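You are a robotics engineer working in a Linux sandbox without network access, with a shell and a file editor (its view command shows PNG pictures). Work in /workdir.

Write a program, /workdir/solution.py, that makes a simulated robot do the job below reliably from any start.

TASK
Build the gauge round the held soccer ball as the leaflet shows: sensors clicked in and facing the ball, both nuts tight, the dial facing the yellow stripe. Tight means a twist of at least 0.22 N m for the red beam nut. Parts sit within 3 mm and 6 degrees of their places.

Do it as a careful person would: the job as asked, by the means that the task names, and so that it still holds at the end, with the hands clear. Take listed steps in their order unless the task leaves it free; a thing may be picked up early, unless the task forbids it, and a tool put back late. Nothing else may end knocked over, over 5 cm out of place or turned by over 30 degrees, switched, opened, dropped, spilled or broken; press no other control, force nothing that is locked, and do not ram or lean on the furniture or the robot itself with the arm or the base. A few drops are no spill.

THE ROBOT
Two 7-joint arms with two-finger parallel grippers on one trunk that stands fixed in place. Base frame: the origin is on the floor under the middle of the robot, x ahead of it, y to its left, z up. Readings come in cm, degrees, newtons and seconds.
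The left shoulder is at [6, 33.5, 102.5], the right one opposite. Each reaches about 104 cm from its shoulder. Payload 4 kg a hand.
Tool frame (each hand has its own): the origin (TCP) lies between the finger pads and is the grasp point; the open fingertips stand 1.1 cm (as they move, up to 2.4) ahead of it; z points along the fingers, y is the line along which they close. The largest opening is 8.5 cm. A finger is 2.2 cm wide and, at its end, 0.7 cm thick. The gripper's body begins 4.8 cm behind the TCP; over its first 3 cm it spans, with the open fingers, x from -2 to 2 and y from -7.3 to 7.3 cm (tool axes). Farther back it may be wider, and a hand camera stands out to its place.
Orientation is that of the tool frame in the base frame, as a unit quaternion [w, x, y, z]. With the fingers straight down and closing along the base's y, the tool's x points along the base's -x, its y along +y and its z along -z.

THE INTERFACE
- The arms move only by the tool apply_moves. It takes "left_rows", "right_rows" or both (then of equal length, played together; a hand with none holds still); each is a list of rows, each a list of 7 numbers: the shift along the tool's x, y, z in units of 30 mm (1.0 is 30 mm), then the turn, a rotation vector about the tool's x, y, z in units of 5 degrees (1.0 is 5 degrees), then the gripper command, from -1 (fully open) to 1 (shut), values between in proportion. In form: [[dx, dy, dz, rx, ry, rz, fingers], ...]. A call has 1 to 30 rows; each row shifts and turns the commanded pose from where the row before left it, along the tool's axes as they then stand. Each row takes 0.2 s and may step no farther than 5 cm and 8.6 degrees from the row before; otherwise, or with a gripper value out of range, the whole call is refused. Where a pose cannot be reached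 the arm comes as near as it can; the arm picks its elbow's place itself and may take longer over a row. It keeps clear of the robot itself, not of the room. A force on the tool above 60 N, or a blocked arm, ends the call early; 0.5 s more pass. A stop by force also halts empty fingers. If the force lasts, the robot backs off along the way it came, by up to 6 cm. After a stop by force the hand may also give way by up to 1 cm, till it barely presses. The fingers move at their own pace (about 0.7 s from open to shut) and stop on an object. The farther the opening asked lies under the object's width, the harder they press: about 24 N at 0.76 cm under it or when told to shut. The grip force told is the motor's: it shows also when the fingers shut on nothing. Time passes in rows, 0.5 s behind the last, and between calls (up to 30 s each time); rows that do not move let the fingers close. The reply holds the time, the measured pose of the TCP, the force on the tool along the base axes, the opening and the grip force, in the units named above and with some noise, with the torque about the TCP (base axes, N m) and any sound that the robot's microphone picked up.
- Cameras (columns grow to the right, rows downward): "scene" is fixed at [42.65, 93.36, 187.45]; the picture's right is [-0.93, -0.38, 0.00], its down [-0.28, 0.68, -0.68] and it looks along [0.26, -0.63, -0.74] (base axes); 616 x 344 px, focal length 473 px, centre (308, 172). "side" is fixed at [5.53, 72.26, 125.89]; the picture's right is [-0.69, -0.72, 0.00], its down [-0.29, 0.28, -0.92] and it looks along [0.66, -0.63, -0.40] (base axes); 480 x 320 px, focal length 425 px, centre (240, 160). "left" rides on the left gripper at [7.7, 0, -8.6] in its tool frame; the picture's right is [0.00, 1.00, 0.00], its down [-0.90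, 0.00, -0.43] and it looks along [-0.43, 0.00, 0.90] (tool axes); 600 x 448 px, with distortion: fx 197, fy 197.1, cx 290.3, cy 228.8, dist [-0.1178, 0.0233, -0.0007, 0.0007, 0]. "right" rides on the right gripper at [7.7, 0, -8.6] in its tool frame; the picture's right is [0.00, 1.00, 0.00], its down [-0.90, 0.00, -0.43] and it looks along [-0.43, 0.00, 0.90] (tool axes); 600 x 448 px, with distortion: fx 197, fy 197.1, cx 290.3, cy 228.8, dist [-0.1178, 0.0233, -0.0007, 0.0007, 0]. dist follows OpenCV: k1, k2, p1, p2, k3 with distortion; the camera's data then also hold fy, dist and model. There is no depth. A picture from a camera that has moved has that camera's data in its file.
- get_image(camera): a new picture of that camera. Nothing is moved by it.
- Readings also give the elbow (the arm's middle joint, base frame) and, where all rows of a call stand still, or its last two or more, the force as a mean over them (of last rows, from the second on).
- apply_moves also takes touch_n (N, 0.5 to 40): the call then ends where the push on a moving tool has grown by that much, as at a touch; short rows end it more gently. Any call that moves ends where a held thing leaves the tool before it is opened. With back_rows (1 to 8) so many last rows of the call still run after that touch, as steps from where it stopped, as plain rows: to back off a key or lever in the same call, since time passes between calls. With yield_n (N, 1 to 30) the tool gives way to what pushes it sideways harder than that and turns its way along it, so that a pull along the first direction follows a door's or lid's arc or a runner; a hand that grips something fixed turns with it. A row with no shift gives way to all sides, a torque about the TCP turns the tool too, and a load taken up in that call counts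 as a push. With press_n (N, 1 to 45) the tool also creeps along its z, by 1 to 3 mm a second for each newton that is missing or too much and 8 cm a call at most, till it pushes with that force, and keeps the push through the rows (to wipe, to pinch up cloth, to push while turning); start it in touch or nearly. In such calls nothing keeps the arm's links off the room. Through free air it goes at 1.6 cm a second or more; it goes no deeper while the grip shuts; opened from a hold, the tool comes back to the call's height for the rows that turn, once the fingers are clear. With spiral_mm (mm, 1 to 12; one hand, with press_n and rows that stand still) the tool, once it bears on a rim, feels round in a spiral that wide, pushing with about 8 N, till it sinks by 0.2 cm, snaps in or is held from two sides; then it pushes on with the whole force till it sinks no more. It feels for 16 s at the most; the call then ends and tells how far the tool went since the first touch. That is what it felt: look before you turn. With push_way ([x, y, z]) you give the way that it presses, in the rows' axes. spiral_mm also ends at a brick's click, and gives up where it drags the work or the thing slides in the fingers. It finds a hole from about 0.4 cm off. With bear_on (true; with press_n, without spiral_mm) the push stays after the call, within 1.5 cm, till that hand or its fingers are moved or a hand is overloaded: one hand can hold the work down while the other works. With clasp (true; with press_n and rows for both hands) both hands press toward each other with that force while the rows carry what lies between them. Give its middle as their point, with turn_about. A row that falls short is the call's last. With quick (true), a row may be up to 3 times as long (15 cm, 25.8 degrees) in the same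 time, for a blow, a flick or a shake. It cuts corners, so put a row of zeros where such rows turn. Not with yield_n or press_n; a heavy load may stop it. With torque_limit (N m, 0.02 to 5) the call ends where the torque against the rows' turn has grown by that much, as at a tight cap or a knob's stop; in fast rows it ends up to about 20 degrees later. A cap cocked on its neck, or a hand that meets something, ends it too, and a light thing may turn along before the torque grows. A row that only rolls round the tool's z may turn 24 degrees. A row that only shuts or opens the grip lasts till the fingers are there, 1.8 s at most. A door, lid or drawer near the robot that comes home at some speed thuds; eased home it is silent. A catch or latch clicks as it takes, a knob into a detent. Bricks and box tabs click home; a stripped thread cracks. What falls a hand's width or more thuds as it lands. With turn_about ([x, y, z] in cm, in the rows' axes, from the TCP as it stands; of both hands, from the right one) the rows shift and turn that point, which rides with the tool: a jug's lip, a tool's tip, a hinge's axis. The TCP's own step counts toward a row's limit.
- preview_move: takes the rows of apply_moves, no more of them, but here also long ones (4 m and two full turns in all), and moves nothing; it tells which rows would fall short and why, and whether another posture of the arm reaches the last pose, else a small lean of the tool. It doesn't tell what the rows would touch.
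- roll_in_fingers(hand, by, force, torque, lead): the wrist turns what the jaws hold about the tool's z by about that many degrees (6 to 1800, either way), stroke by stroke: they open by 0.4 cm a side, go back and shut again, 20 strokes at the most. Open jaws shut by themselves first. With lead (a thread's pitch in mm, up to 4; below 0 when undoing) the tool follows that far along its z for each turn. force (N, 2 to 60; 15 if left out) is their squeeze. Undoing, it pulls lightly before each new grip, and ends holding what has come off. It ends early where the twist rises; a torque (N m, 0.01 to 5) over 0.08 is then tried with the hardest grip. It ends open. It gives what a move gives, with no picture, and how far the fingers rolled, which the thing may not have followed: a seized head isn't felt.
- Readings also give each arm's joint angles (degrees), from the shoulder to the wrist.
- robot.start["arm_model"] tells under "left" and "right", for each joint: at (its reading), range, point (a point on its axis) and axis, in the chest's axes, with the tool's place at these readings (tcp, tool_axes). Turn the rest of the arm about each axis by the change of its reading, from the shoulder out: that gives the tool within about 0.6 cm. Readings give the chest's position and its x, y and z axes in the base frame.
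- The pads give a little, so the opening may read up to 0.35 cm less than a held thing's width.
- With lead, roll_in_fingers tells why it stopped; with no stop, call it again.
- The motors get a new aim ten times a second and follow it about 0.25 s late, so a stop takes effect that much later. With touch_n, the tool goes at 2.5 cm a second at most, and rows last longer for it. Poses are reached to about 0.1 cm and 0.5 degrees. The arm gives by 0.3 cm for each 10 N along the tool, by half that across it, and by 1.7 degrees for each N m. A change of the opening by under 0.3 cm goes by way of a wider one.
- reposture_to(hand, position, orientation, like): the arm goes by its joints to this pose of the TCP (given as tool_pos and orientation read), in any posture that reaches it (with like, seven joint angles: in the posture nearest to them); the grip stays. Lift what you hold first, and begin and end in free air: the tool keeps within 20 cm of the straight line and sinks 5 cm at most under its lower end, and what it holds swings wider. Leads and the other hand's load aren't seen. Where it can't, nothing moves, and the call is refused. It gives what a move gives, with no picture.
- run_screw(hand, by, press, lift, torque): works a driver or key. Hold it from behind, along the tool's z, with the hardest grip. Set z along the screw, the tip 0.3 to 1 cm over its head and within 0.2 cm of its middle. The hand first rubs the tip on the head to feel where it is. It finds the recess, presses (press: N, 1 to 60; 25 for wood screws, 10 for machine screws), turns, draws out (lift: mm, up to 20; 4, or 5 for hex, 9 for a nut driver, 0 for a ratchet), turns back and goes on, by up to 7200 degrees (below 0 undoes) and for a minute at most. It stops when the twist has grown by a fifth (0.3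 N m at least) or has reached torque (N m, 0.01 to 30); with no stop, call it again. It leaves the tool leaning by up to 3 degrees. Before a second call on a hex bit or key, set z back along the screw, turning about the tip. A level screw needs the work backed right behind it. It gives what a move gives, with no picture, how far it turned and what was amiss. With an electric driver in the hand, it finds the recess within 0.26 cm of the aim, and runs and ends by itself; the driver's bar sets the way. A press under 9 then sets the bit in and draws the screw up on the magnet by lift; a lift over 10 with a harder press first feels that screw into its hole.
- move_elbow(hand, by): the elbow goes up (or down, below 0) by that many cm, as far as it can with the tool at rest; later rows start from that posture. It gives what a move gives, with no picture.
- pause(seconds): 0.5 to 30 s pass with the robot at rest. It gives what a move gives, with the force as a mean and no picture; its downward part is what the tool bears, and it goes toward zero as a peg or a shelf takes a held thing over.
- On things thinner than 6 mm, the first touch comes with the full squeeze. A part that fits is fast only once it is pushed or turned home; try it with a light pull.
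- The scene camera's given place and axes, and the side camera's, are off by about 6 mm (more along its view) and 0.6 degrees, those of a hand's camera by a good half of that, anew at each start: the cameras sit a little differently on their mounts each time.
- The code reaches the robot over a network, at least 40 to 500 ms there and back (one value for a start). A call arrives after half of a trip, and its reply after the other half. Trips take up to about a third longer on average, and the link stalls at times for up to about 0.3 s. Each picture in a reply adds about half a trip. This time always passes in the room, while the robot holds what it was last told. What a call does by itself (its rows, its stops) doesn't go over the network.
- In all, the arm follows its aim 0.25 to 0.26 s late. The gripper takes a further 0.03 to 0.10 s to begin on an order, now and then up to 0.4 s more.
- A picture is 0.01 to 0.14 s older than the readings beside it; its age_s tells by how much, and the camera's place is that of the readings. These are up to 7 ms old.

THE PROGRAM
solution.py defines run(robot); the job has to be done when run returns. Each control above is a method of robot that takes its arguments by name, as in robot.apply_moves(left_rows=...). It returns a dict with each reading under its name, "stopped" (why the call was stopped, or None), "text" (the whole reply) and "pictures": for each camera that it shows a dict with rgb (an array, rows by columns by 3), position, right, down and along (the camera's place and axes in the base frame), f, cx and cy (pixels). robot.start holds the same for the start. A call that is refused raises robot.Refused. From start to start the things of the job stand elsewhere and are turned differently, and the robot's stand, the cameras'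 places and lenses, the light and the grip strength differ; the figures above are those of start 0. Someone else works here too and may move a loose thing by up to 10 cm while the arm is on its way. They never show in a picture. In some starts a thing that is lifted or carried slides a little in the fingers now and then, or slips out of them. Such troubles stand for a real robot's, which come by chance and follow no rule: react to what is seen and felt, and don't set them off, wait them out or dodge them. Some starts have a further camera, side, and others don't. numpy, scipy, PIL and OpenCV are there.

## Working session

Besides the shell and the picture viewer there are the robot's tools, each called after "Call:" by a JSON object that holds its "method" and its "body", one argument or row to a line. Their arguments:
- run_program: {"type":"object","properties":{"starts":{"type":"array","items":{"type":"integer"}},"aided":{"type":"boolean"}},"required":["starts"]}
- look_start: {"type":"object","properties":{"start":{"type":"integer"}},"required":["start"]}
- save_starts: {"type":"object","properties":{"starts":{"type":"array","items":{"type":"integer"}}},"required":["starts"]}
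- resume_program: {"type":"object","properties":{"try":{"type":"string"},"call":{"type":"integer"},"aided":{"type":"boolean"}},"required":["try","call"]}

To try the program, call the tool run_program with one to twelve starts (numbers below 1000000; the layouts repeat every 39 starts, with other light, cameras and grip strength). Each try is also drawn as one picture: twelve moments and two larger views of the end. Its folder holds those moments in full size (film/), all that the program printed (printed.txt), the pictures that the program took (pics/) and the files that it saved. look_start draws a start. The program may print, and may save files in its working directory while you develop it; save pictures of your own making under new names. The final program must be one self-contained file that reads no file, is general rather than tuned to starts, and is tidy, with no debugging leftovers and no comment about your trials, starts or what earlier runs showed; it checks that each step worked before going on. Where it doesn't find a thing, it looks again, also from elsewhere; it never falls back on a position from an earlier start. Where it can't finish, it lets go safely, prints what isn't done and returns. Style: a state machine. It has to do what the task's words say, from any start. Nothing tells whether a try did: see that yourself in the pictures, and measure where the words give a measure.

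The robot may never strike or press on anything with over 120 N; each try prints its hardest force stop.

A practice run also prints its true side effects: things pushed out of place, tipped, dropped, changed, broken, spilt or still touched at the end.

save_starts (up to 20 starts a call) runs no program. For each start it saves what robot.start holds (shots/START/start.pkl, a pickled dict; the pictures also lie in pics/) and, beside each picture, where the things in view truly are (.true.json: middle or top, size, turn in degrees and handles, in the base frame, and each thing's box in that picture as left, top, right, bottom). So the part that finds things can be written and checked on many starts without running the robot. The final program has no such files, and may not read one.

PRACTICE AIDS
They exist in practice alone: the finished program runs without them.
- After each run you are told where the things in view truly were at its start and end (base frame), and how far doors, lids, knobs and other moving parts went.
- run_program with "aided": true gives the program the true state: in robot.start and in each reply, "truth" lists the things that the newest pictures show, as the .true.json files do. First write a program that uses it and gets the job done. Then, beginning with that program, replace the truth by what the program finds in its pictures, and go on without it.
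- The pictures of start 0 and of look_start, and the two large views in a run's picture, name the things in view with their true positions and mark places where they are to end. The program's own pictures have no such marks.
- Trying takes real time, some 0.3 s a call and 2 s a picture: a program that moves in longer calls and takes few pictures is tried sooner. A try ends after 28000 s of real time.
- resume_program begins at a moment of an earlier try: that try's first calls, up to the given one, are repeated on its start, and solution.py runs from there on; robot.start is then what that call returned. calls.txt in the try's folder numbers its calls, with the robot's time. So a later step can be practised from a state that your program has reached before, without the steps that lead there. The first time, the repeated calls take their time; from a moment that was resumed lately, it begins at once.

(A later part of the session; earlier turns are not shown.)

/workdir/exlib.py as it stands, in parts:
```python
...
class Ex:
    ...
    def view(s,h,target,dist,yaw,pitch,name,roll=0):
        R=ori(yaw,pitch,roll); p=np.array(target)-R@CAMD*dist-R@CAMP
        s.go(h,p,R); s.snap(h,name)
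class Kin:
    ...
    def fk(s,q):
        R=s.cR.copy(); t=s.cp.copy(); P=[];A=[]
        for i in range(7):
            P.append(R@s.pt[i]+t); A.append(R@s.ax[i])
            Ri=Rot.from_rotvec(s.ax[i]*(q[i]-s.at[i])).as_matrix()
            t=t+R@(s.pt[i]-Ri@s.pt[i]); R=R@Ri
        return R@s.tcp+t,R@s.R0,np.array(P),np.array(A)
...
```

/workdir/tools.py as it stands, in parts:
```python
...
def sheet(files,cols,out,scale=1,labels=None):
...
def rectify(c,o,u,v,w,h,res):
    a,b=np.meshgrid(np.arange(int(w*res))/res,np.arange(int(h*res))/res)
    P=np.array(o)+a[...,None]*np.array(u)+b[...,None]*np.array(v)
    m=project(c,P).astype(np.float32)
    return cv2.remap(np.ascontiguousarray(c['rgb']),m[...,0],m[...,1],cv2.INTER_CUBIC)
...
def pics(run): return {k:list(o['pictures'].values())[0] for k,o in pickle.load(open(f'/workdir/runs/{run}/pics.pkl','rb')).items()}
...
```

View /workdir/v/a.png

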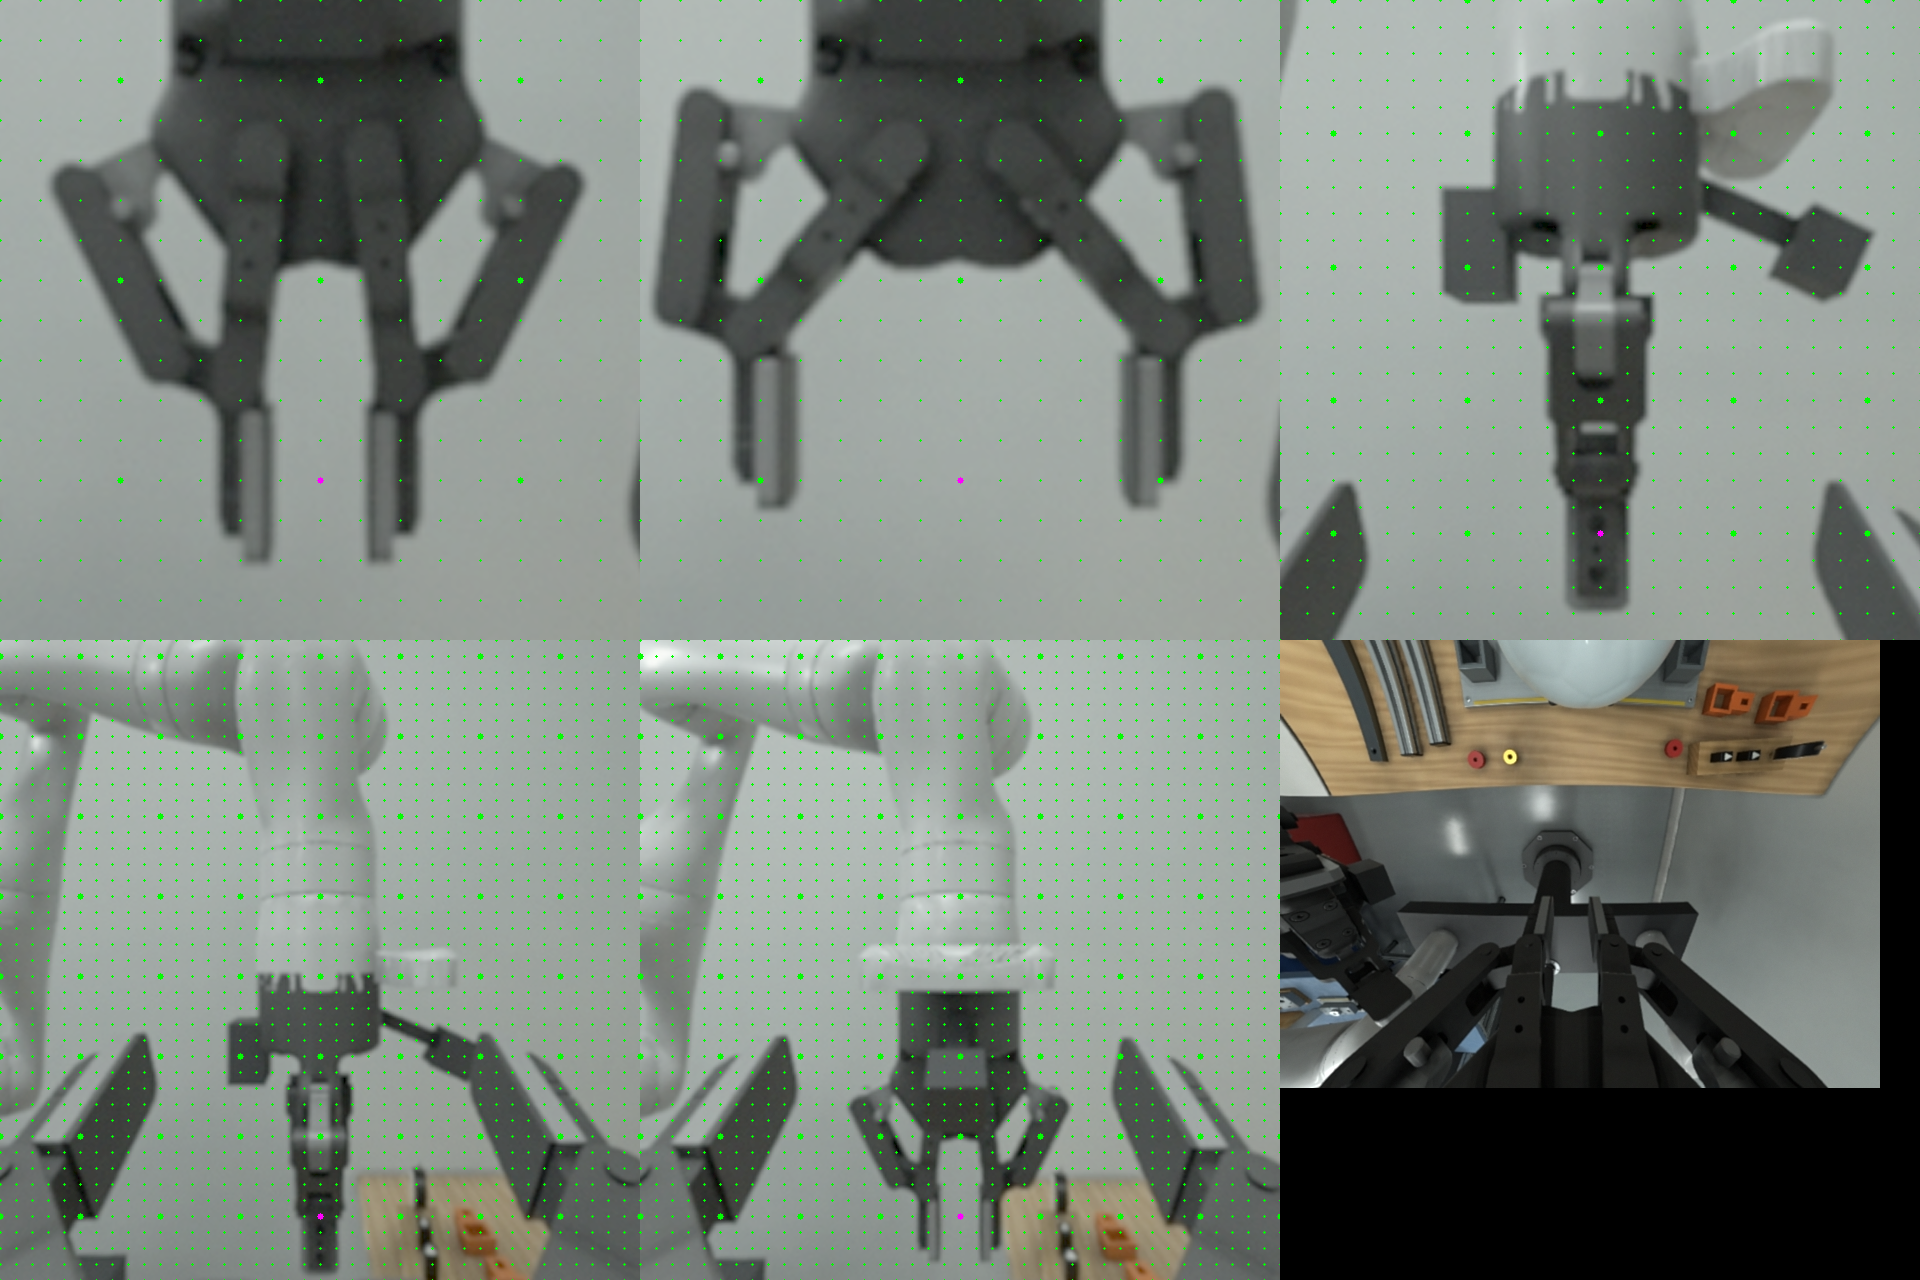

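```bash
cd /workdir; cat > t2.py <<'E'
from tools import *
P=pics('005_start0')
def side(k,o,yaw,size,px=600,gam=0.7):
    a=np.radians(yaw); u=np.array([np.sin(a),-np.cos(a),0]); v=np.array([0,0,-1.]); res=px/size
    im=rectify(P[k],np.array(o)-u*size/2-v*size/2,u,v,size,size,res).astype(float)
    im=(255*(im/255).clip(0,1)**gam).astype(np.uint8).copy()
    for a in range(-int(size/2),int(size/2)+1):
        for b in range(-int(size/2),int(size/2)+1):
            cv2.circle(im,(int(round(px/2+a*res)),int(round(px/2+b*res))),1,(0,255,0) if (a or b) else (255,0,255),-1)
    return im
sheet([side('sens1',[56.8,-43.3,80],-4,10),side('dial0',[56.2,-49.9,82],-4,12),cv2.resize(P['sens2']['rgb'][100:330,170:400],(600,600),interpolation=cv2.INTER_CUBIC)],3,'v/a.png')
from exlib import *
import re
st=pickle.load(open('shots/0/start.pkl','rb'))
for l in open('runs/005_start0/printed.txt').readlines()[::7]:
    m=re.match(r't\S+ (\w+) \[(.*?)\].*J\[(.*?)\]',l)
    K=Kin(st,m[1]); print(m[1],K.fk(np.radians([float(v) for v in m[3].split(',')]))[0]-np.array([float(v) for v in m[2].split()]))
E
python3 t2.py
```

```text
left [-0.052 -0.022  0.033]
left [-0.054 -0.034 -0.014]
left [-0.044 -0.011 -0.003]
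left [-0.011 -0.085  0.009]
left [ 0.02  -0.007  0.009]
right [-0.091 -0.01  -0.034]
right [-0.04   0.023  0.028]
right [-0.1   -0.113 -0.065]
right [-0.042 -0.001 -0.001]
```

View /workdir/v/a.png

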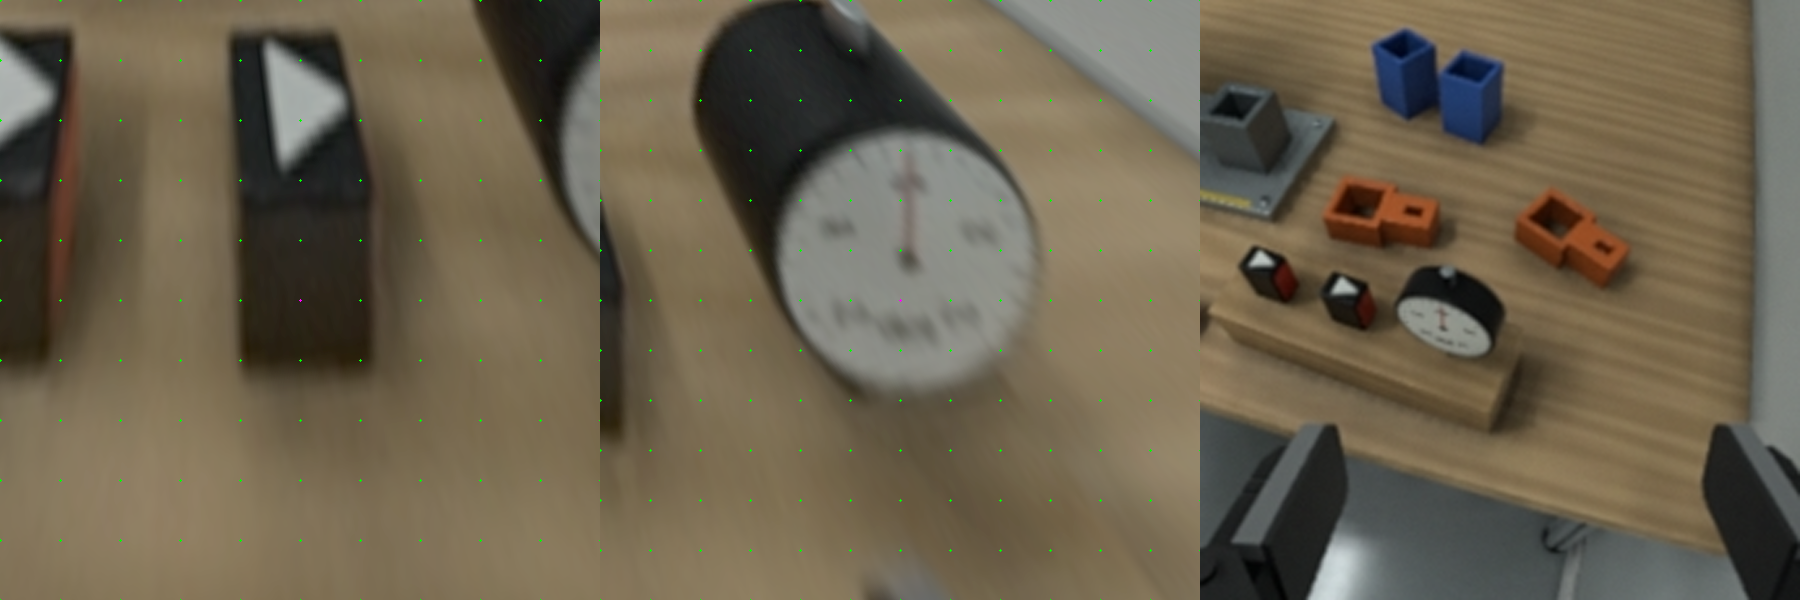

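```bash
mkdir -p /workdir/src; cd /workdir/src; cat > a_geometry.py <<'E'
"""Builds the ball gauge round the held soccer ball, in the order of the leaflet.

Lengths are in cm, forces in N and angles in degrees unless a name says otherwise.
A pose is a 4 x 4 matrix that takes a part's or a tool's own axes to the base frame.
"""
import itertools
import math

import cv2
import numpy as np
from scipy.spatial.transform import Rotation

cv2.setNumThreads(1)

# --------------------------------------------------------------------------- poses

UP = np.array([0.0, 0.0, 1.0])


def shift(x=0.0, y=0.0, z=0.0):
    pose = np.eye(4)
    pose[:3, 3] = x, y, z
    return pose


def turn(x=0.0, y=0.0, z=0.0):
    """The pose that turns about the rotation vector (x, y, z)."""
    pose = np.eye(4)
    pose[:3, :3] = cv2.Rodrigues(np.radians([x, y, z]))[0]
    return pose


def nudge(six):
    """The pose for three shifts and a rotation vector."""
    pose = turn(*six[3:])
    pose[:3, 3] = six[:3]
    return pose


def inverse(pose):
    back = np.eye(4)
    back[:3, :3] = pose[:3, :3].T
    back[:3, 3] = -pose[:3, :3].T @ pose[:3, 3]
    return back


def carry(pose, points):
    return points @ pose[:3, :3].T + pose[:3, 3]


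def rotation_vector(pose):
    return np.degrees(Rotation.from_matrix(pose[:3, :3]).as_rotvec())


def apart(a, b):
    """The distance and the angle between two poses."""
    step = inverse(a) @ b
    return np.linalg.norm(step[:3, 3]), np.linalg.norm(rotation_vector(step))


def between(a, b, share):
    pose = a @ turn(*rotation_vector(inverse(a) @ b) * share)
    pose[:3, 3] = a[:3, 3] + (b[:3, 3] - a[:3, 3]) * share
    return pose


def raised(pose, height):
    return shift(z=height) @ pose


def lean(pose):
    """How far a pose's z axis is from upright."""
    return math.degrees(math.acos(np.clip(pose[2, 2], -1, 1)))


def aim(yaw, pitch, camera_up=True):
    """Tool axes: fingers down, swung up by pitch toward the heading yaw, closing level."""
    return turn(z=yaw) @ turn(y=-pitch) @ turn(x=180) @ turn(z=0 if camera_up else 180)


def unit(v):
    return v / np.maximum(np.linalg.norm(v, axis=-1, keepdims=True), 1e-9)


# --------------------------------------------------------------------------- shapes

def rectangle(x0, x1, y0, y1):
    return np.array([[x0, y0], [x1, y0], [x1, y1], [x0, y1]], float)


def square(half, x=0.0, y=0.0):
    return rectangle(x - half, x + half, y - half, y + half)


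def circle(radius, x=0.0, y=0.0, sides=28):
    angle = np.arange(sides) * 2 * math.pi / sides
    radius = radius * 1.5 / (0.5 + math.cos(math.pi / sides))
    return np.c_[x + radius * np.cos(angle), y + radius * np.sin(angle)]


class Shape:
    """A body made of prisms: edge samples for the cameras and boxes for keeping clear."""

    OUTLINE, CREASE, ROUND = 0, 1, 2

    def __init__(self, spacing=0.3):
        self.spacing = spacing
        self.points = self.tangents = self.normals_a = self.normals_b = np.zeros((0, 3))
        self.kinds = np.zeros(0, int)
        self.boxes = []

    def edge(self, start, end, normal_a, normal_b, kind, frame):
        start, end = np.asarray(start, float), np.asarray(end, float)
        count = max(1, round(np.linalg.norm(end - start) / self.spacing))
        points = start + np.outer((np.arange(count) + 0.5) / count, end - start)
        self.points = np.r_[self.points, carry(frame, points)]
        for name, way in (("tangents", unit(end - start)), ("normals_a", normal_a), ("normals_b", normal_b)):
            setattr(self, name, np.r_[getattr(self, name), np.tile(frame[:3, :3] @ way, (count, 1))])
        self.kinds = np.r_[self.kinds, np.full(count, kind)]

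    def prism(self, corners, bottom, top, frame=np.eye(4)):
        following = np.roll(corners, -1, axis=0)
        along = unit(following - corners)
        normals = np.c_[along[:, 1], -along[:, 0], np.zeros(len(corners))]
        upright = self.ROUND if len(corners) > 8 else self.CREASE
        for i, (a, b) in enumerate(zip(corners, following)):
            self.edge([*a, top], [*b, top], normals[i], UP, self.CREASE, frame)
            self.edge([*a, bottom], [*b, bottom], normals[i], -UP, self.CREASE, frame)
            self.edge([*a, bottom], [*a, top], normals[i], normals[i - 1], upright, frame)
        return self.bulk(corners, bottom, top, frame)

    def bulk(self, corners, bottom, top, frame=np.eye(4)):
        """A box or cylinder that hides and blocks, with no edges to look for."""
        low, high = np.r_[corners.min(0), bottom], np.r_[corners.max(0), top]
        self.boxes.append((frame @ shift(*(low + high) / 2), (high - low) / 2, len(corners) > 8))
        return self

    def outline(self, corners, height, facing=1, frame=np.eye(4)):
        """A hole's rim or a mark on a flat face."""
        for a, b in zip(corners, np.roll(corners, -1, axis=0)):
            self.edge([*a, height], [*b, height], facing * UP, facing * UP, self.OUTLINE, frame)
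        return self


class Solids:
    """Boxes and cylinders in one frame."""

    def __init__(self, boxes):
        self.middles = np.array([pose[:3, 3] for pose, _, _ in boxes]).reshape(-1, 3)
        self.axes = np.array([pose[:3, :3] for pose, _, _ in boxes]).reshape(-1, 3, 3)
        self.halves = np.array([half for _, half, _ in boxes]).reshape(-1, 3)
        self.rounds = np.array([is_round for _, _, is_round in boxes], bool)

    def local(self, points):
        return (points[None] - self.middles[:, None]) @ self.axes

    def distances(self, points):
        """For each solid and point, how far the point lies outside it."""
        out = np.abs(self.local(points))
        rim = np.hypot(out[self.rounds, :, 0], out[self.rounds, :, 1])
        out[self.rounds, :, 0], out[self.rounds, :, 1] = rim, 0
        out -= self.halves[:, None]
        inside = np.minimum(np.maximum(np.maximum(out[..., 0], out[..., 1]), out[..., 2]), 0)
        np.maximum(out, 0, out=out)
        return np.sqrt(np.einsum("ijk,ijk->ij", out, out)) + inside

    def hide(self, points, eye, grow):
        """Which points have one of the solids between them and the eye."""
        start = self.local(points)
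        way = self.local(eye[None]) - start + 1e-9
        half = np.maximum(self.halves[:, None] + grow, 1e-3)
        one, other = (-half - start) / way, (half - start) / way
        enter, leave = np.minimum(one, other).max(-1), np.maximum(one, other).min(-1)
        if self.rounds.any():
            p, d, radius = start[self.rounds, :, :2], way[self.rounds, :, :2], half[self.rounds, :, 0]
            a, b = (d * d).sum(-1), (p * d).sum(-1)
            root = np.sqrt(np.maximum(b * b - a * ((p * p).sum(-1) - radius ** 2), 0))
            enter[self.rounds] = np.maximum(enter[self.rounds], (-b - root) / a)
            leave[self.rounds] = np.minimum(leave[self.rounds], (-b + root) / a)
        return (np.maximum(enter, 0) < np.minimum(leave, 1)).any(0)


def placed(pose, boxes):
    return [(pose @ frame, half, is_round) for frame, half, is_round in boxes]


def bar(start, end, thickness, width):
    """A box between two points of the tool's y-z plane, width wide along the tool's x."""
    (y0, z0), (y1, z1) = start, end
    frame = shift(0, (y0 + y1) / 2, (z0 + z1) / 2) @ turn(x=math.degrees(math.atan2(y0 - y1, z1 - z0)))
    return frame, np.array([width, thickness, math.hypot(y1 - y0, z1 - z0)]) / 2, False


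def box(x0, x1, y0, y1, z0, z1, is_round=False):
    low, high = np.array([x0, y0, z0], float), np.array([x1, y1, z1], float)
    return shift(*(low + high) / 2), (high - low) / 2, is_round
E
cat > b_parts.py <<'E'


# --------------------------------------------------------------------------- the gripper

WIDEST = 8.54
PAD_LENGTH = 3.75


def fingertip(opening):
    """How far the fingertips stand ahead of the TCP."""
    return -3.3 + math.sqrt(5.75 ** 2 - (opening / 2 - 0.57) ** 2)


def finger_joints(opening):
    """In the tool's y-z plane: the pad's hinge, the knuckle and the end of the driving link."""
    hinge = np.array([opening / 2 + 0.75, fingertip(opening) - 4.45])
    swing = math.radians(40) - math.asin((opening / 2 - 0.57) / 5.75)
    crank = np.array([3.06 + 3.4 * math.cos(swing - 0.2), -8.35 + 3.4 * math.sin(swing - 0.2)])
    return hinge, hinge + [1.8, -0.65], crank


def gripper_boxes(opening):
    """What of its own gripper a hand camera can have in its way, in tool axes."""
    half, tip = opening / 2, fingertip(opening)
    hinge, knuckle, crank = finger_joints(opening)
    finger = [box(-1.1, 1.1, half, half + 0.7, tip - PAD_LENGTH, tip),
              box(-0.7, 0.7, half + 0.7, half + 1.4, tip - PAD_LENGTH, tip - 0.7),
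              box(-1.45, 1.45, half + 0.1, half + 3.1, tip - 5.4, tip - 3.8),
              bar((1.32, -7.75), hinge, 1.4, 3.9), bar(crank, knuckle, 1.4, 3.5)]
    return finger + placed(turn(z=180), finger) + [box(-1.9, 1.9, -3.2, 3.2, -10, -5.1)]


def pad_shape(opening):
    shape, half, tip = Shape(0.15), opening / 2, fingertip(opening)
    for side in (0, 180):
        frame = turn(z=side)
        shape.prism(rectangle(-1.1, 1.1, half, half + 0.66), tip - PAD_LENGTH, tip, frame)
    return shape


def gripper_balls(opening):
    """The gripper, its camera and the wrist as balls (x, y, z, radius) in tool axes."""
    half, tip = opening / 2, fingertip(opening)
    hinge, knuckle, crank = finger_joints(opening)
    balls = [(x, half + 0.35, tip - s, 0.35) for x in (-0.8, 0, 0.8) for s in (0.3, 1.2, 2.2, 3.3)]
    balls += [(x, half + 0.9, tip - s, 0.45) for x in (-0.25, 0.25) for s in (1.1, 2.0, 3.0)]
    balls += [(x, *at, 0.62) for x in (-0.85, 0, 0.85) for at in (hinge, (hinge + knuckle) / 2, knuckle)]
    for share in (0.25, 0.5, 0.75, 1.0):
        balls += [(x, *(knuckle + (crank - knuckle) * share), 0.7) for x in (-1.2, 0, 1.2)]
    for share in (0.25, 0.5, 0.75):
        balls += [(x, *(hinge + (np.array([1.32, -7.75]) - hinge) * share), 0.65) for x in (-1.35, 1.35)]
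    balls += [(x, -y, z, r) for x, y, z, r in balls]
    balls += [(0, y, z, 2.0) for y, z in ((-1.2, -7.0), (1.2, -7.0), (-2.4, -8.8), (2.4, -8.8))]
    balls += [(x, y, -11.6, 1.6) for x, y in circle(2.3, sides=8)]
    balls += [(0, 0, -z, 4.0) for z in (14, 16.5, 19, 22)] + [(0, 0, -z, 4.7) for z in (25, 28)]
    balls += [(-4.7, y, z, 1.4) for y in (-0.8, 0.8) for z in (-9.3, -11.4)]
    balls += [(8.2, 0, -10.1, 2.1), (6.2, 0, -11.2, 0.9), (4.6, 0, -12.0, 0.9)]
    balls += [(x, y, -15.5, 1.7) for x in (5.0, 7.2) for y in (-4.3, -2.1, 0, 2.1, 4.3)]
    return np.array(balls)


# --------------------------------------------------------------------------- the gauge's parts
# Each part's own z points up when it is built in; its origin is where it bears on its seat.

POST_REACH = 17.5       # from the ball's middle to either post
PLATE_THICKNESS = 1.0
SOCKET_HEIGHT = 5.0
POST_LENGTH = 28.0
STUD_LENGTH = 2.6
SPACER_HEIGHT = 6.0
CARRIER_HEIGHT = 2.6
SENSOR_REACH = 4.3      # from a post's axis to its sensor's peg
SENSOR_HEIGHT = 3.0
PEG_LENGTH = 1.2
BEAM_THICKNESS = 1.6
NUT_HEIGHT = 1.8
FLANGE_HEIGHT = 0.8
BUSH_SHANK = 1.6
DIAL_STEM = 8.0         # from the dial's middle down to the plunger's tip
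BALL_RADIUS = 11.0
BALL_HEIGHT = 15.1      # its middle over the plate


def base_shape():
    """Origin on the plate's top under the ball, y along it, the stripe on the side of -x."""
    shape = Shape(0.5).prism(rectangle(-6, 6, -22, 22), -PLATE_THICKNESS, 0)
    shape.outline(rectangle(-5.8, -5.3, -20, 20), 0)
    shape.spacing = 0.25
    for y in (-POST_REACH, POST_REACH):
        shape.prism(square(2.3, 0, y), 0, SOCKET_HEIGHT)
    shape.bulk(circle(4.5), 0, 3)
    return shape.bulk(circle(10), 3, 8)


def post_shape():
    shape = Shape(0.4).prism(square(1.5), 0, POST_LENGTH)
    return shape.prism(circle(0.4, sides=12), POST_LENGTH, POST_LENGTH + STUD_LENGTH)


def spacer_shape():
    shape = Shape().prism(square(2.0), 0, SPACER_HEIGHT)
    return shape.outline(square(1.56), SPACER_HEIGHT).outline(square(1.56), 0, -1)


def carrier_shape():
    shape = Shape().prism(square(2.2), 0, CARRIER_HEIGHT).prism(rectangle(2.1, 5.8, -1.4, 1.4), 0, CARRIER_HEIGHT)
    shape.outline(square(1.6), CARRIER_HEIGHT).outline(square(1.6), 0, -1)
    return shape.outline(rectangle(SENSOR_REACH - 0.7, SENSOR_REACH + 0.7, -0.5, 0.5), CARRIER_HEIGHT)


def sensor_shape():
    """The window and the arrow's point are on the side of +x."""
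    shape = Shape(0.15).prism(rectangle(-1.2, 1.2, -0.9, 0.9), 0, SENSOR_HEIGHT)
    shape.outline(np.array([[-0.4, -0.7], [1.1, 0], [-0.4, 0.7]]), SENSOR_HEIGHT)
    return shape.bulk(rectangle(-0.6, 0.6, -0.4, 0.4), -PEG_LENGTH, 0)


def beam_shape():
    shape = Shape(0.4).prism(rectangle(-19.5, 19.5, -1.5, 1.5), 0, BEAM_THICKNESS)
    for x, radius in ((-POST_REACH, 0.62), (0, 0.92), (POST_REACH, 0.62)):
        shape.outline(circle(radius, x), BEAM_THICKNESS)
    return shape


def nut_shape():
    shape = Shape().prism(circle(1.68), 0, NUT_HEIGHT)
    return shape.outline(circle(0.43, sides=12), NUT_HEIGHT).outline(circle(0.43, sides=12), 0, -1)


def bush_shape():
    shape = Shape().prism(circle(1.3), 0, FLANGE_HEIGHT).prism(circle(0.8), -BUSH_SHANK, 0)
    return shape.outline(circle(0.5, sides=12), FLANGE_HEIGHT)


def dial_shape():
    """Origin in the middle of the case, the face toward -x."""
    shape = Shape().prism(circle(2.8, sides=48), -1.0, 1.0, turn(y=-90))
    shape.prism(circle(0.4, sides=12), -6.0, -2.8).bulk(circle(0.3, sides=12), -DIAL_STEM, -6.0)
    return shape.prism(circle(0.35, sides=12), 2.8, 3.7)
E
cat > c_vision.py <<'E'


# --------------------------------------------------------------------------- pictures

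def camera_pose(picture):
    pose = np.eye(4)
    axes = np.array([picture["right"], picture["down"], picture["along"]], float).T
    pose[:3, :3] = Rotation.from_matrix(axes).as_matrix()
    pose[:3, 3] = picture["position"]
    return pose


def read_pixels(image, pixels):
    """The image's values at pixel places of any array shape (rows, columns, 2)."""
    pixels = pixels.astype(np.float32)
    return cv2.remap(image, pixels[..., 0], pixels[..., 1], cv2.INTER_LINEAR, borderMode=cv2.BORDER_REPLICATE)


def ramp(value, low, high):
    return np.clip((value - low) / (high - low), 0, 1)


class View:
    """A hand camera's picture, with the tool's pose and opening when it was taken."""

    def __init__(self, picture, lens, opening):
        self.lens, self.opening = lens, opening
        self.tool = camera_pose(picture) @ inverse(lens.given)
        self.rgb = np.asarray(picture["rgb"], np.float32)
        self.smooth = cv2.GaussianBlur(self.rgb, (0, 0), 0.6)
        self.gripper = Solids(gripper_boxes(opening))
        self.maps = {}

    @property
    def camera(self):
        return self.tool @ self.lens.mount

    def project(self, points):
        """Pixels of points in the base frame, and which of them fall in the picture."""
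        return self.lens.project(carry(inverse(self.camera), points))

    def in_plain_sight(self, points, blockers=None, ball=None):
        """Which points are in the picture and behind neither gripper, blockers nor ball."""
        eye = self.camera[:3, 3]
        seen = self.project(points)[1]
        seen &= ~self.gripper.hide(carry(inverse(self.tool), points), self.lens.mount[:3, 3], 0.12)
        if blockers is not None:
            seen &= ~blockers.hide(points, eye, 0.0)
        if ball is not None:
            way = eye - points
            share = np.clip(((ball - points) * way).sum(1) / (way * way).sum(1), 0, 1)
            seen &= np.linalg.norm(points + way * share[:, None] - ball, axis=1) > BALL_RADIUS + 0.2
        return seen

    def tints(self):
        """Per pixel: log brightness, redness and yellowness."""
        logs = np.log(cv2.GaussianBlur(self.rgb, (0, 0), 0.9) + 6)
        return np.dstack([logs.mean(2), logs[..., 0] - logs[..., 1], logs[..., 1] - logs[..., 2]])

    def likeness(self, colour):
        """Per pixel, from 0 to 1, how well it matches a colour, judged against the bench's wood."""
        if colour not in self.maps:
            light, red, yellow = np.moveaxis(self.tints() - self.lens.wood, 2, 0)
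            self.maps[colour] = COLOURS[colour](light, red, yellow).astype(np.float32)
        return self.maps[colour]


COLOURS = {
    "blue": lambda light, red, yellow: ramp(-red - yellow, 0.75, 1.15),
    "orange": lambda light, red, yellow: ramp(red, 0.15, 0.33) * ramp(yellow - 0.3 * red, -0.2, -0.02),
    "red": lambda light, red, yellow: ramp(red, 0.12, 0.3) * ramp(0.3 * red - yellow, 0.15, 0.35),
    "yellow": lambda light, red, yellow: ramp(yellow - red, 0.12, 0.32) * ramp(-red, -0.3, -0.15),
    "grey": lambda light, red, yellow: ramp(-red - yellow, 0.2, 0.45) * ramp(red + yellow, -1.2, -0.9),
    "black": lambda light, red, yellow: ramp(-light, 0.5, 1.0),
    "black and white": lambda light, red, yellow: np.maximum(ramp(-light, 0.5, 1.0), ramp(-red - yellow, 0.25, 0.45)),
}


class Lens:
    """A hand camera: its optics, its place on the gripper and the colour that it gives wood."""

    def __init__(self, picture, tool):
        self.given = inverse(tool) @ camera_pose(picture)
        self.mount = self.given
        self.focal = np.array([picture["f"], picture.get("fy", picture["f"])], float)
        self.centre = np.array([picture["cx"], picture["cy"]], float)
        self.distortion = np.array(picture.get("dist", np.zeros(5)), float)
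        self.size = np.array(np.shape(picture["rgb"])[1::-1])
        self.wood = None

    def project(self, points):
        k1, k2, p1, p2, k3 = self.distortion
        depth = np.maximum(points[..., 2], 0.1)
        x, y = points[..., 0] / depth, points[..., 1] / depth
        r2 = np.minimum(x * x + y * y, 9)
        gain = 1 + r2 * (k1 + r2 * (k2 + r2 * k3))
        pixels = np.stack([x * gain + 2 * p1 * x * y + p2 * (r2 + 2 * x * x),
                           y * gain + 2 * p2 * x * y + p1 * (r2 + 2 * y * y)], -1) * self.focal + self.centre
        u, v = pixels[..., 0], pixels[..., 1]
        return pixels, (depth > 1) & (u > 5) & (v > 5) & (u < self.size[0] - 6) & (v < self.size[1] - 6)


# --------------------------------------------------------------------------- fitting edges

def visible_edges(shape, eye):
    """Which edge samples show from the eye, given in the shape's own axes."""
    toward = unit(eye - shape.points)
    a, b = (shape.normals_a * toward).sum(1), (shape.normals_b * toward).sum(1)
    silhouette = a * b < 0
    crease = (shape.kinds != Shape.ROUND) & (np.minimum(a, b) > 0.2)
    shown = np.flatnonzero(silhouette | crease)
    own = Solids(shape.boxes)
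    touching = (own.distances(shape.points[shown]) < 0.03).sum(0)
    return shown[~own.hide(shape.points[shown], eye, -0.04) & ((touching < 2) | silhouette[shown])]


def nearest_edges(image, pixels, normals, reach):
    """Along each normal, the offset to the most telling edge within reach, and its contrast."""
    offsets = np.arange(-reach - 1.5, reach + 1.6, 0.5)
    line = pixels[:, None] + offsets[None, :, None] * normals[:, None]
    side = (normals[:, ::-1] * [-1.2, 1.2])[:, None]
    profile = sum(read_pixels(image, line + k * side) for k in (-1, 0, 1)) / 3
    slope = np.linalg.norm(profile[:, 4:] - profile[:, :-4], axis=2)
    left, middle, right = slope[:, :-2], slope[:, 1:-1], slope[:, 2:]
    places = offsets[3:-3]
    merit = np.sqrt(middle) * ((middle >= left) & (middle > right)) * np.exp(-0.5 * (places / (0.8 * reach)) ** 2)
    best = merit.argmax(1)
    rows = np.arange(len(best))
    left, middle, right = left[rows, best], middle[rows, best], right[rows, best]
    fine = 0.25 * (left - right) / np.minimum(left - 2 * middle + right, -1e-6)
    return places[best] + np.clip(fine, -0.25, 0.25), middle * (merit[rows, best] > 0)


class Sighting:
    """One shape in one view. place(values) gives the shape's pose, mount(values) the camera's."""

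    def __init__(self, view, shape, place, blockers=None, ball=None, mount=None):
        self.view, self.shape, self.place = view, shape, place
        self.blockers, self.ball = blockers, ball
        self.mount = mount or (lambda values: view.lens.mount)

    def pixels(self, values, points):
        to_camera = inverse(self.view.tool @ self.mount(values)) @ self.place(values)
        return self.view.lens.project(carry(to_camera, points))[0]

    def pick(self, values):
        pose = self.place(values)
        shown = visible_edges(self.shape, carry(inverse(pose), self.view.camera[:3, 3]))
        return shown[self.view.in_plain_sight(carry(pose, self.shape.points[shown]), self.blockers, self.ball)]

    def measure(self, values, reach):
        shown = self.pick(values)
        self.points = self.shape.points[shown]
        self.found = self.normals = np.zeros((0, 2))
        self.weights = np.zeros(0)
        if len(shown):
            pixels = self.pixels(values, self.points)
            along = unit(self.pixels(values, self.points + 0.05 * self.shape.tangents[shown]) - pixels)
            self.normals = along[:, ::-1] * [-1, 1]
            offsets, contrast = nearest_edges(self.view.smooth, pixels, self.normals, reach)
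            self.found = pixels + offsets[:, None] * self.normals
            self.weights = ramp(contrast, 4, 22)

    def misses(self, values):
        return ((self.pixels(values, self.points) - self.found) * self.normals).sum(1)


class Fit:
    """Moves values until the sightings' edges lie on the pictures' edges.

    spread tells how far each value may be from zero. Afterwards, support is the share of edge
    samples that lie on an edge, count their number and doubt each value's standard error.
    """

    def __init__(self, sightings, spread, values=None, reaches=(4, 3, 2, 2)):
        spread = np.asarray(spread, float)
        values = np.zeros(len(spread)) if values is None else np.array(values, float)

        def misses(at):
            return np.concatenate([sighting.misses(at) for sighting in sightings])

        for reach in reaches:
            for sighting in sightings:
                sighting.measure(values, reach)
            contrast = np.concatenate([sighting.weights for sighting in sightings])
            miss = misses(values)
            slopes = np.array([(misses(values + step) - miss) / 0.01 for step in np.eye(len(values)) * 0.01]).T
            step = np.zeros(len(values))
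            for scale in (0.5, 0.35, 0.25, 0.25):
                weights = contrast / (1 + ((miss + slopes @ step) / (scale * reach)) ** 2) ** 2
                normal = slopes.T @ (slopes * weights[:, None]) + np.diag(spread ** -2)
                step = -np.linalg.solve(normal, slopes.T @ (weights * miss) + values / spread ** 2)
            values = values + step
        good = (np.abs(miss + slopes @ step) < 1.0) & (contrast > 0.15)
        self.values, self.count = values, int(good.sum())
        self.support = self.count / max(len(good), 1)
        self.doubt = np.sqrt(np.diag(np.linalg.inv(normal)))
E
cd /workdir; cat > dev.py <<'E'
import sys,glob,os
_src=''.join(open(f).read() for f in sorted(glob.glob('/workdir/src/[a-y]_*.py')))
exec(compile(_src,'/workdir/_all.py','exec'),globals())
open('/workdir/_all.py','w').write(_src)
from tools import *
def tool_of(o,h):
    q=o[h+'_orientation']; T=np.eye(4); T[:3,:3]=Rotation.from_quat([*q[1:],q[0]]).as_matrix(); T[:3,3]=o[h+'_tool_pos']; return T
def overlay(sightings,values,scale=3,pad=15,size=None,gam=0.75):
    v=sightings[0].view
    allp=np.concatenate([s.pixels(values,s.points) for s in sightings if len(s.points)])
    lo=np.maximum(allp.min(0)-pad,0).astype(int); hi=np.minimum(allp.max(0)+pad,v.lens.size).astype(int)
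    if size: scale=size/max(hi-lo)
    im=cv2.resize((255*(v.rgb[lo[1]:hi[1],lo[0]:hi[0]]/255)**gam).astype(np.uint8),None,fx=scale,fy=scale,interpolation=cv2.INTER_CUBIC)
    for s in sightings:
        if not len(s.points): continue
        m=s.misses(values)
        for p,e,w in zip(s.pixels(values,s.points),m,s.weights):
            q=(p-lo+0.5)*scale-0.5
            cv2.circle(im,(int(round(q[0])),int(round(q[1]))),1,(0,255,0) if abs(e)<0.6 and w>0.15 else ((255,0,0) if w>0.15 else (0,128,255)),-1)
    return im
E
cat > t3.py <<'E'
from dev import *
import time
st=pickle.load(open('shots/0/start.pkl','rb')); P=pics('005_start0')
L={h:Lens(st['pictures'][h],tool_of(st,h)) for h in ('left','right')}
print(L['left'].given,L['right'].given)
V={k:View(P[k],L['left'],8.54) for k in ['sock0','sock1','foot','nut','bush']}
import itertools
g=L['left'].given
base=base_shape(); ball=np.array([71.8,-9.8,90.1])
S=[Sighting(v,base,lambda x:shift(71.8+x[0],-9.8+x[1],75+x[2])@turn(z=x[3]),ball=ball,mount=lambda x:g@nudge(x[4:10])) for v in V.values()]
t=time.time()
f=Fit(S,[1,1,1,2,.4,.4,.4,.5,.5,.5],reaches=(7,5,4,3,2,2)); print(f.values,f.doubt,f.support,f.count,time.time()-t)
L['left'].mount=g@nudge(f.values[4:])
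v=V['sock0']; sp=Sighting(v,pad_shape(8.54),lambda x:v.tool); sp.pick=lambda x:visible_edges(sp.shape,v.lens.mount[:3,3]); sp.measure(f.values,2)
sheet([overlay([s],f.values,size=600) for s in S+[sp]],3,'v/a.png')
E
python3 t3.py
```

```text
[[-0.001 -0.903 -0.43   7.63 ]
 [ 1.    -0.    -0.001  0.05 ]
 [ 0.001 -0.43   0.903 -8.6  ]
 [ 0.     0.     0.     1.   ]] [[-0.001 -0.903 -0.431  7.65 ]
 [ 1.    -0.    -0.001  0.05 ]
 [ 0.001 -0.431  0.903 -8.66 ]
 [ 0.     0.     0.     1.   ]]
[ 0.033 -0.141 -0.277 -0.042  0.134  0.197  0.325 -0.149  0.062  0.099] [0.031 0.047 0.11  0.044 0.047 0.037 0.113 0.073 0.04  0.047] 0.751548946716233 1213 0.3540003299713135
```

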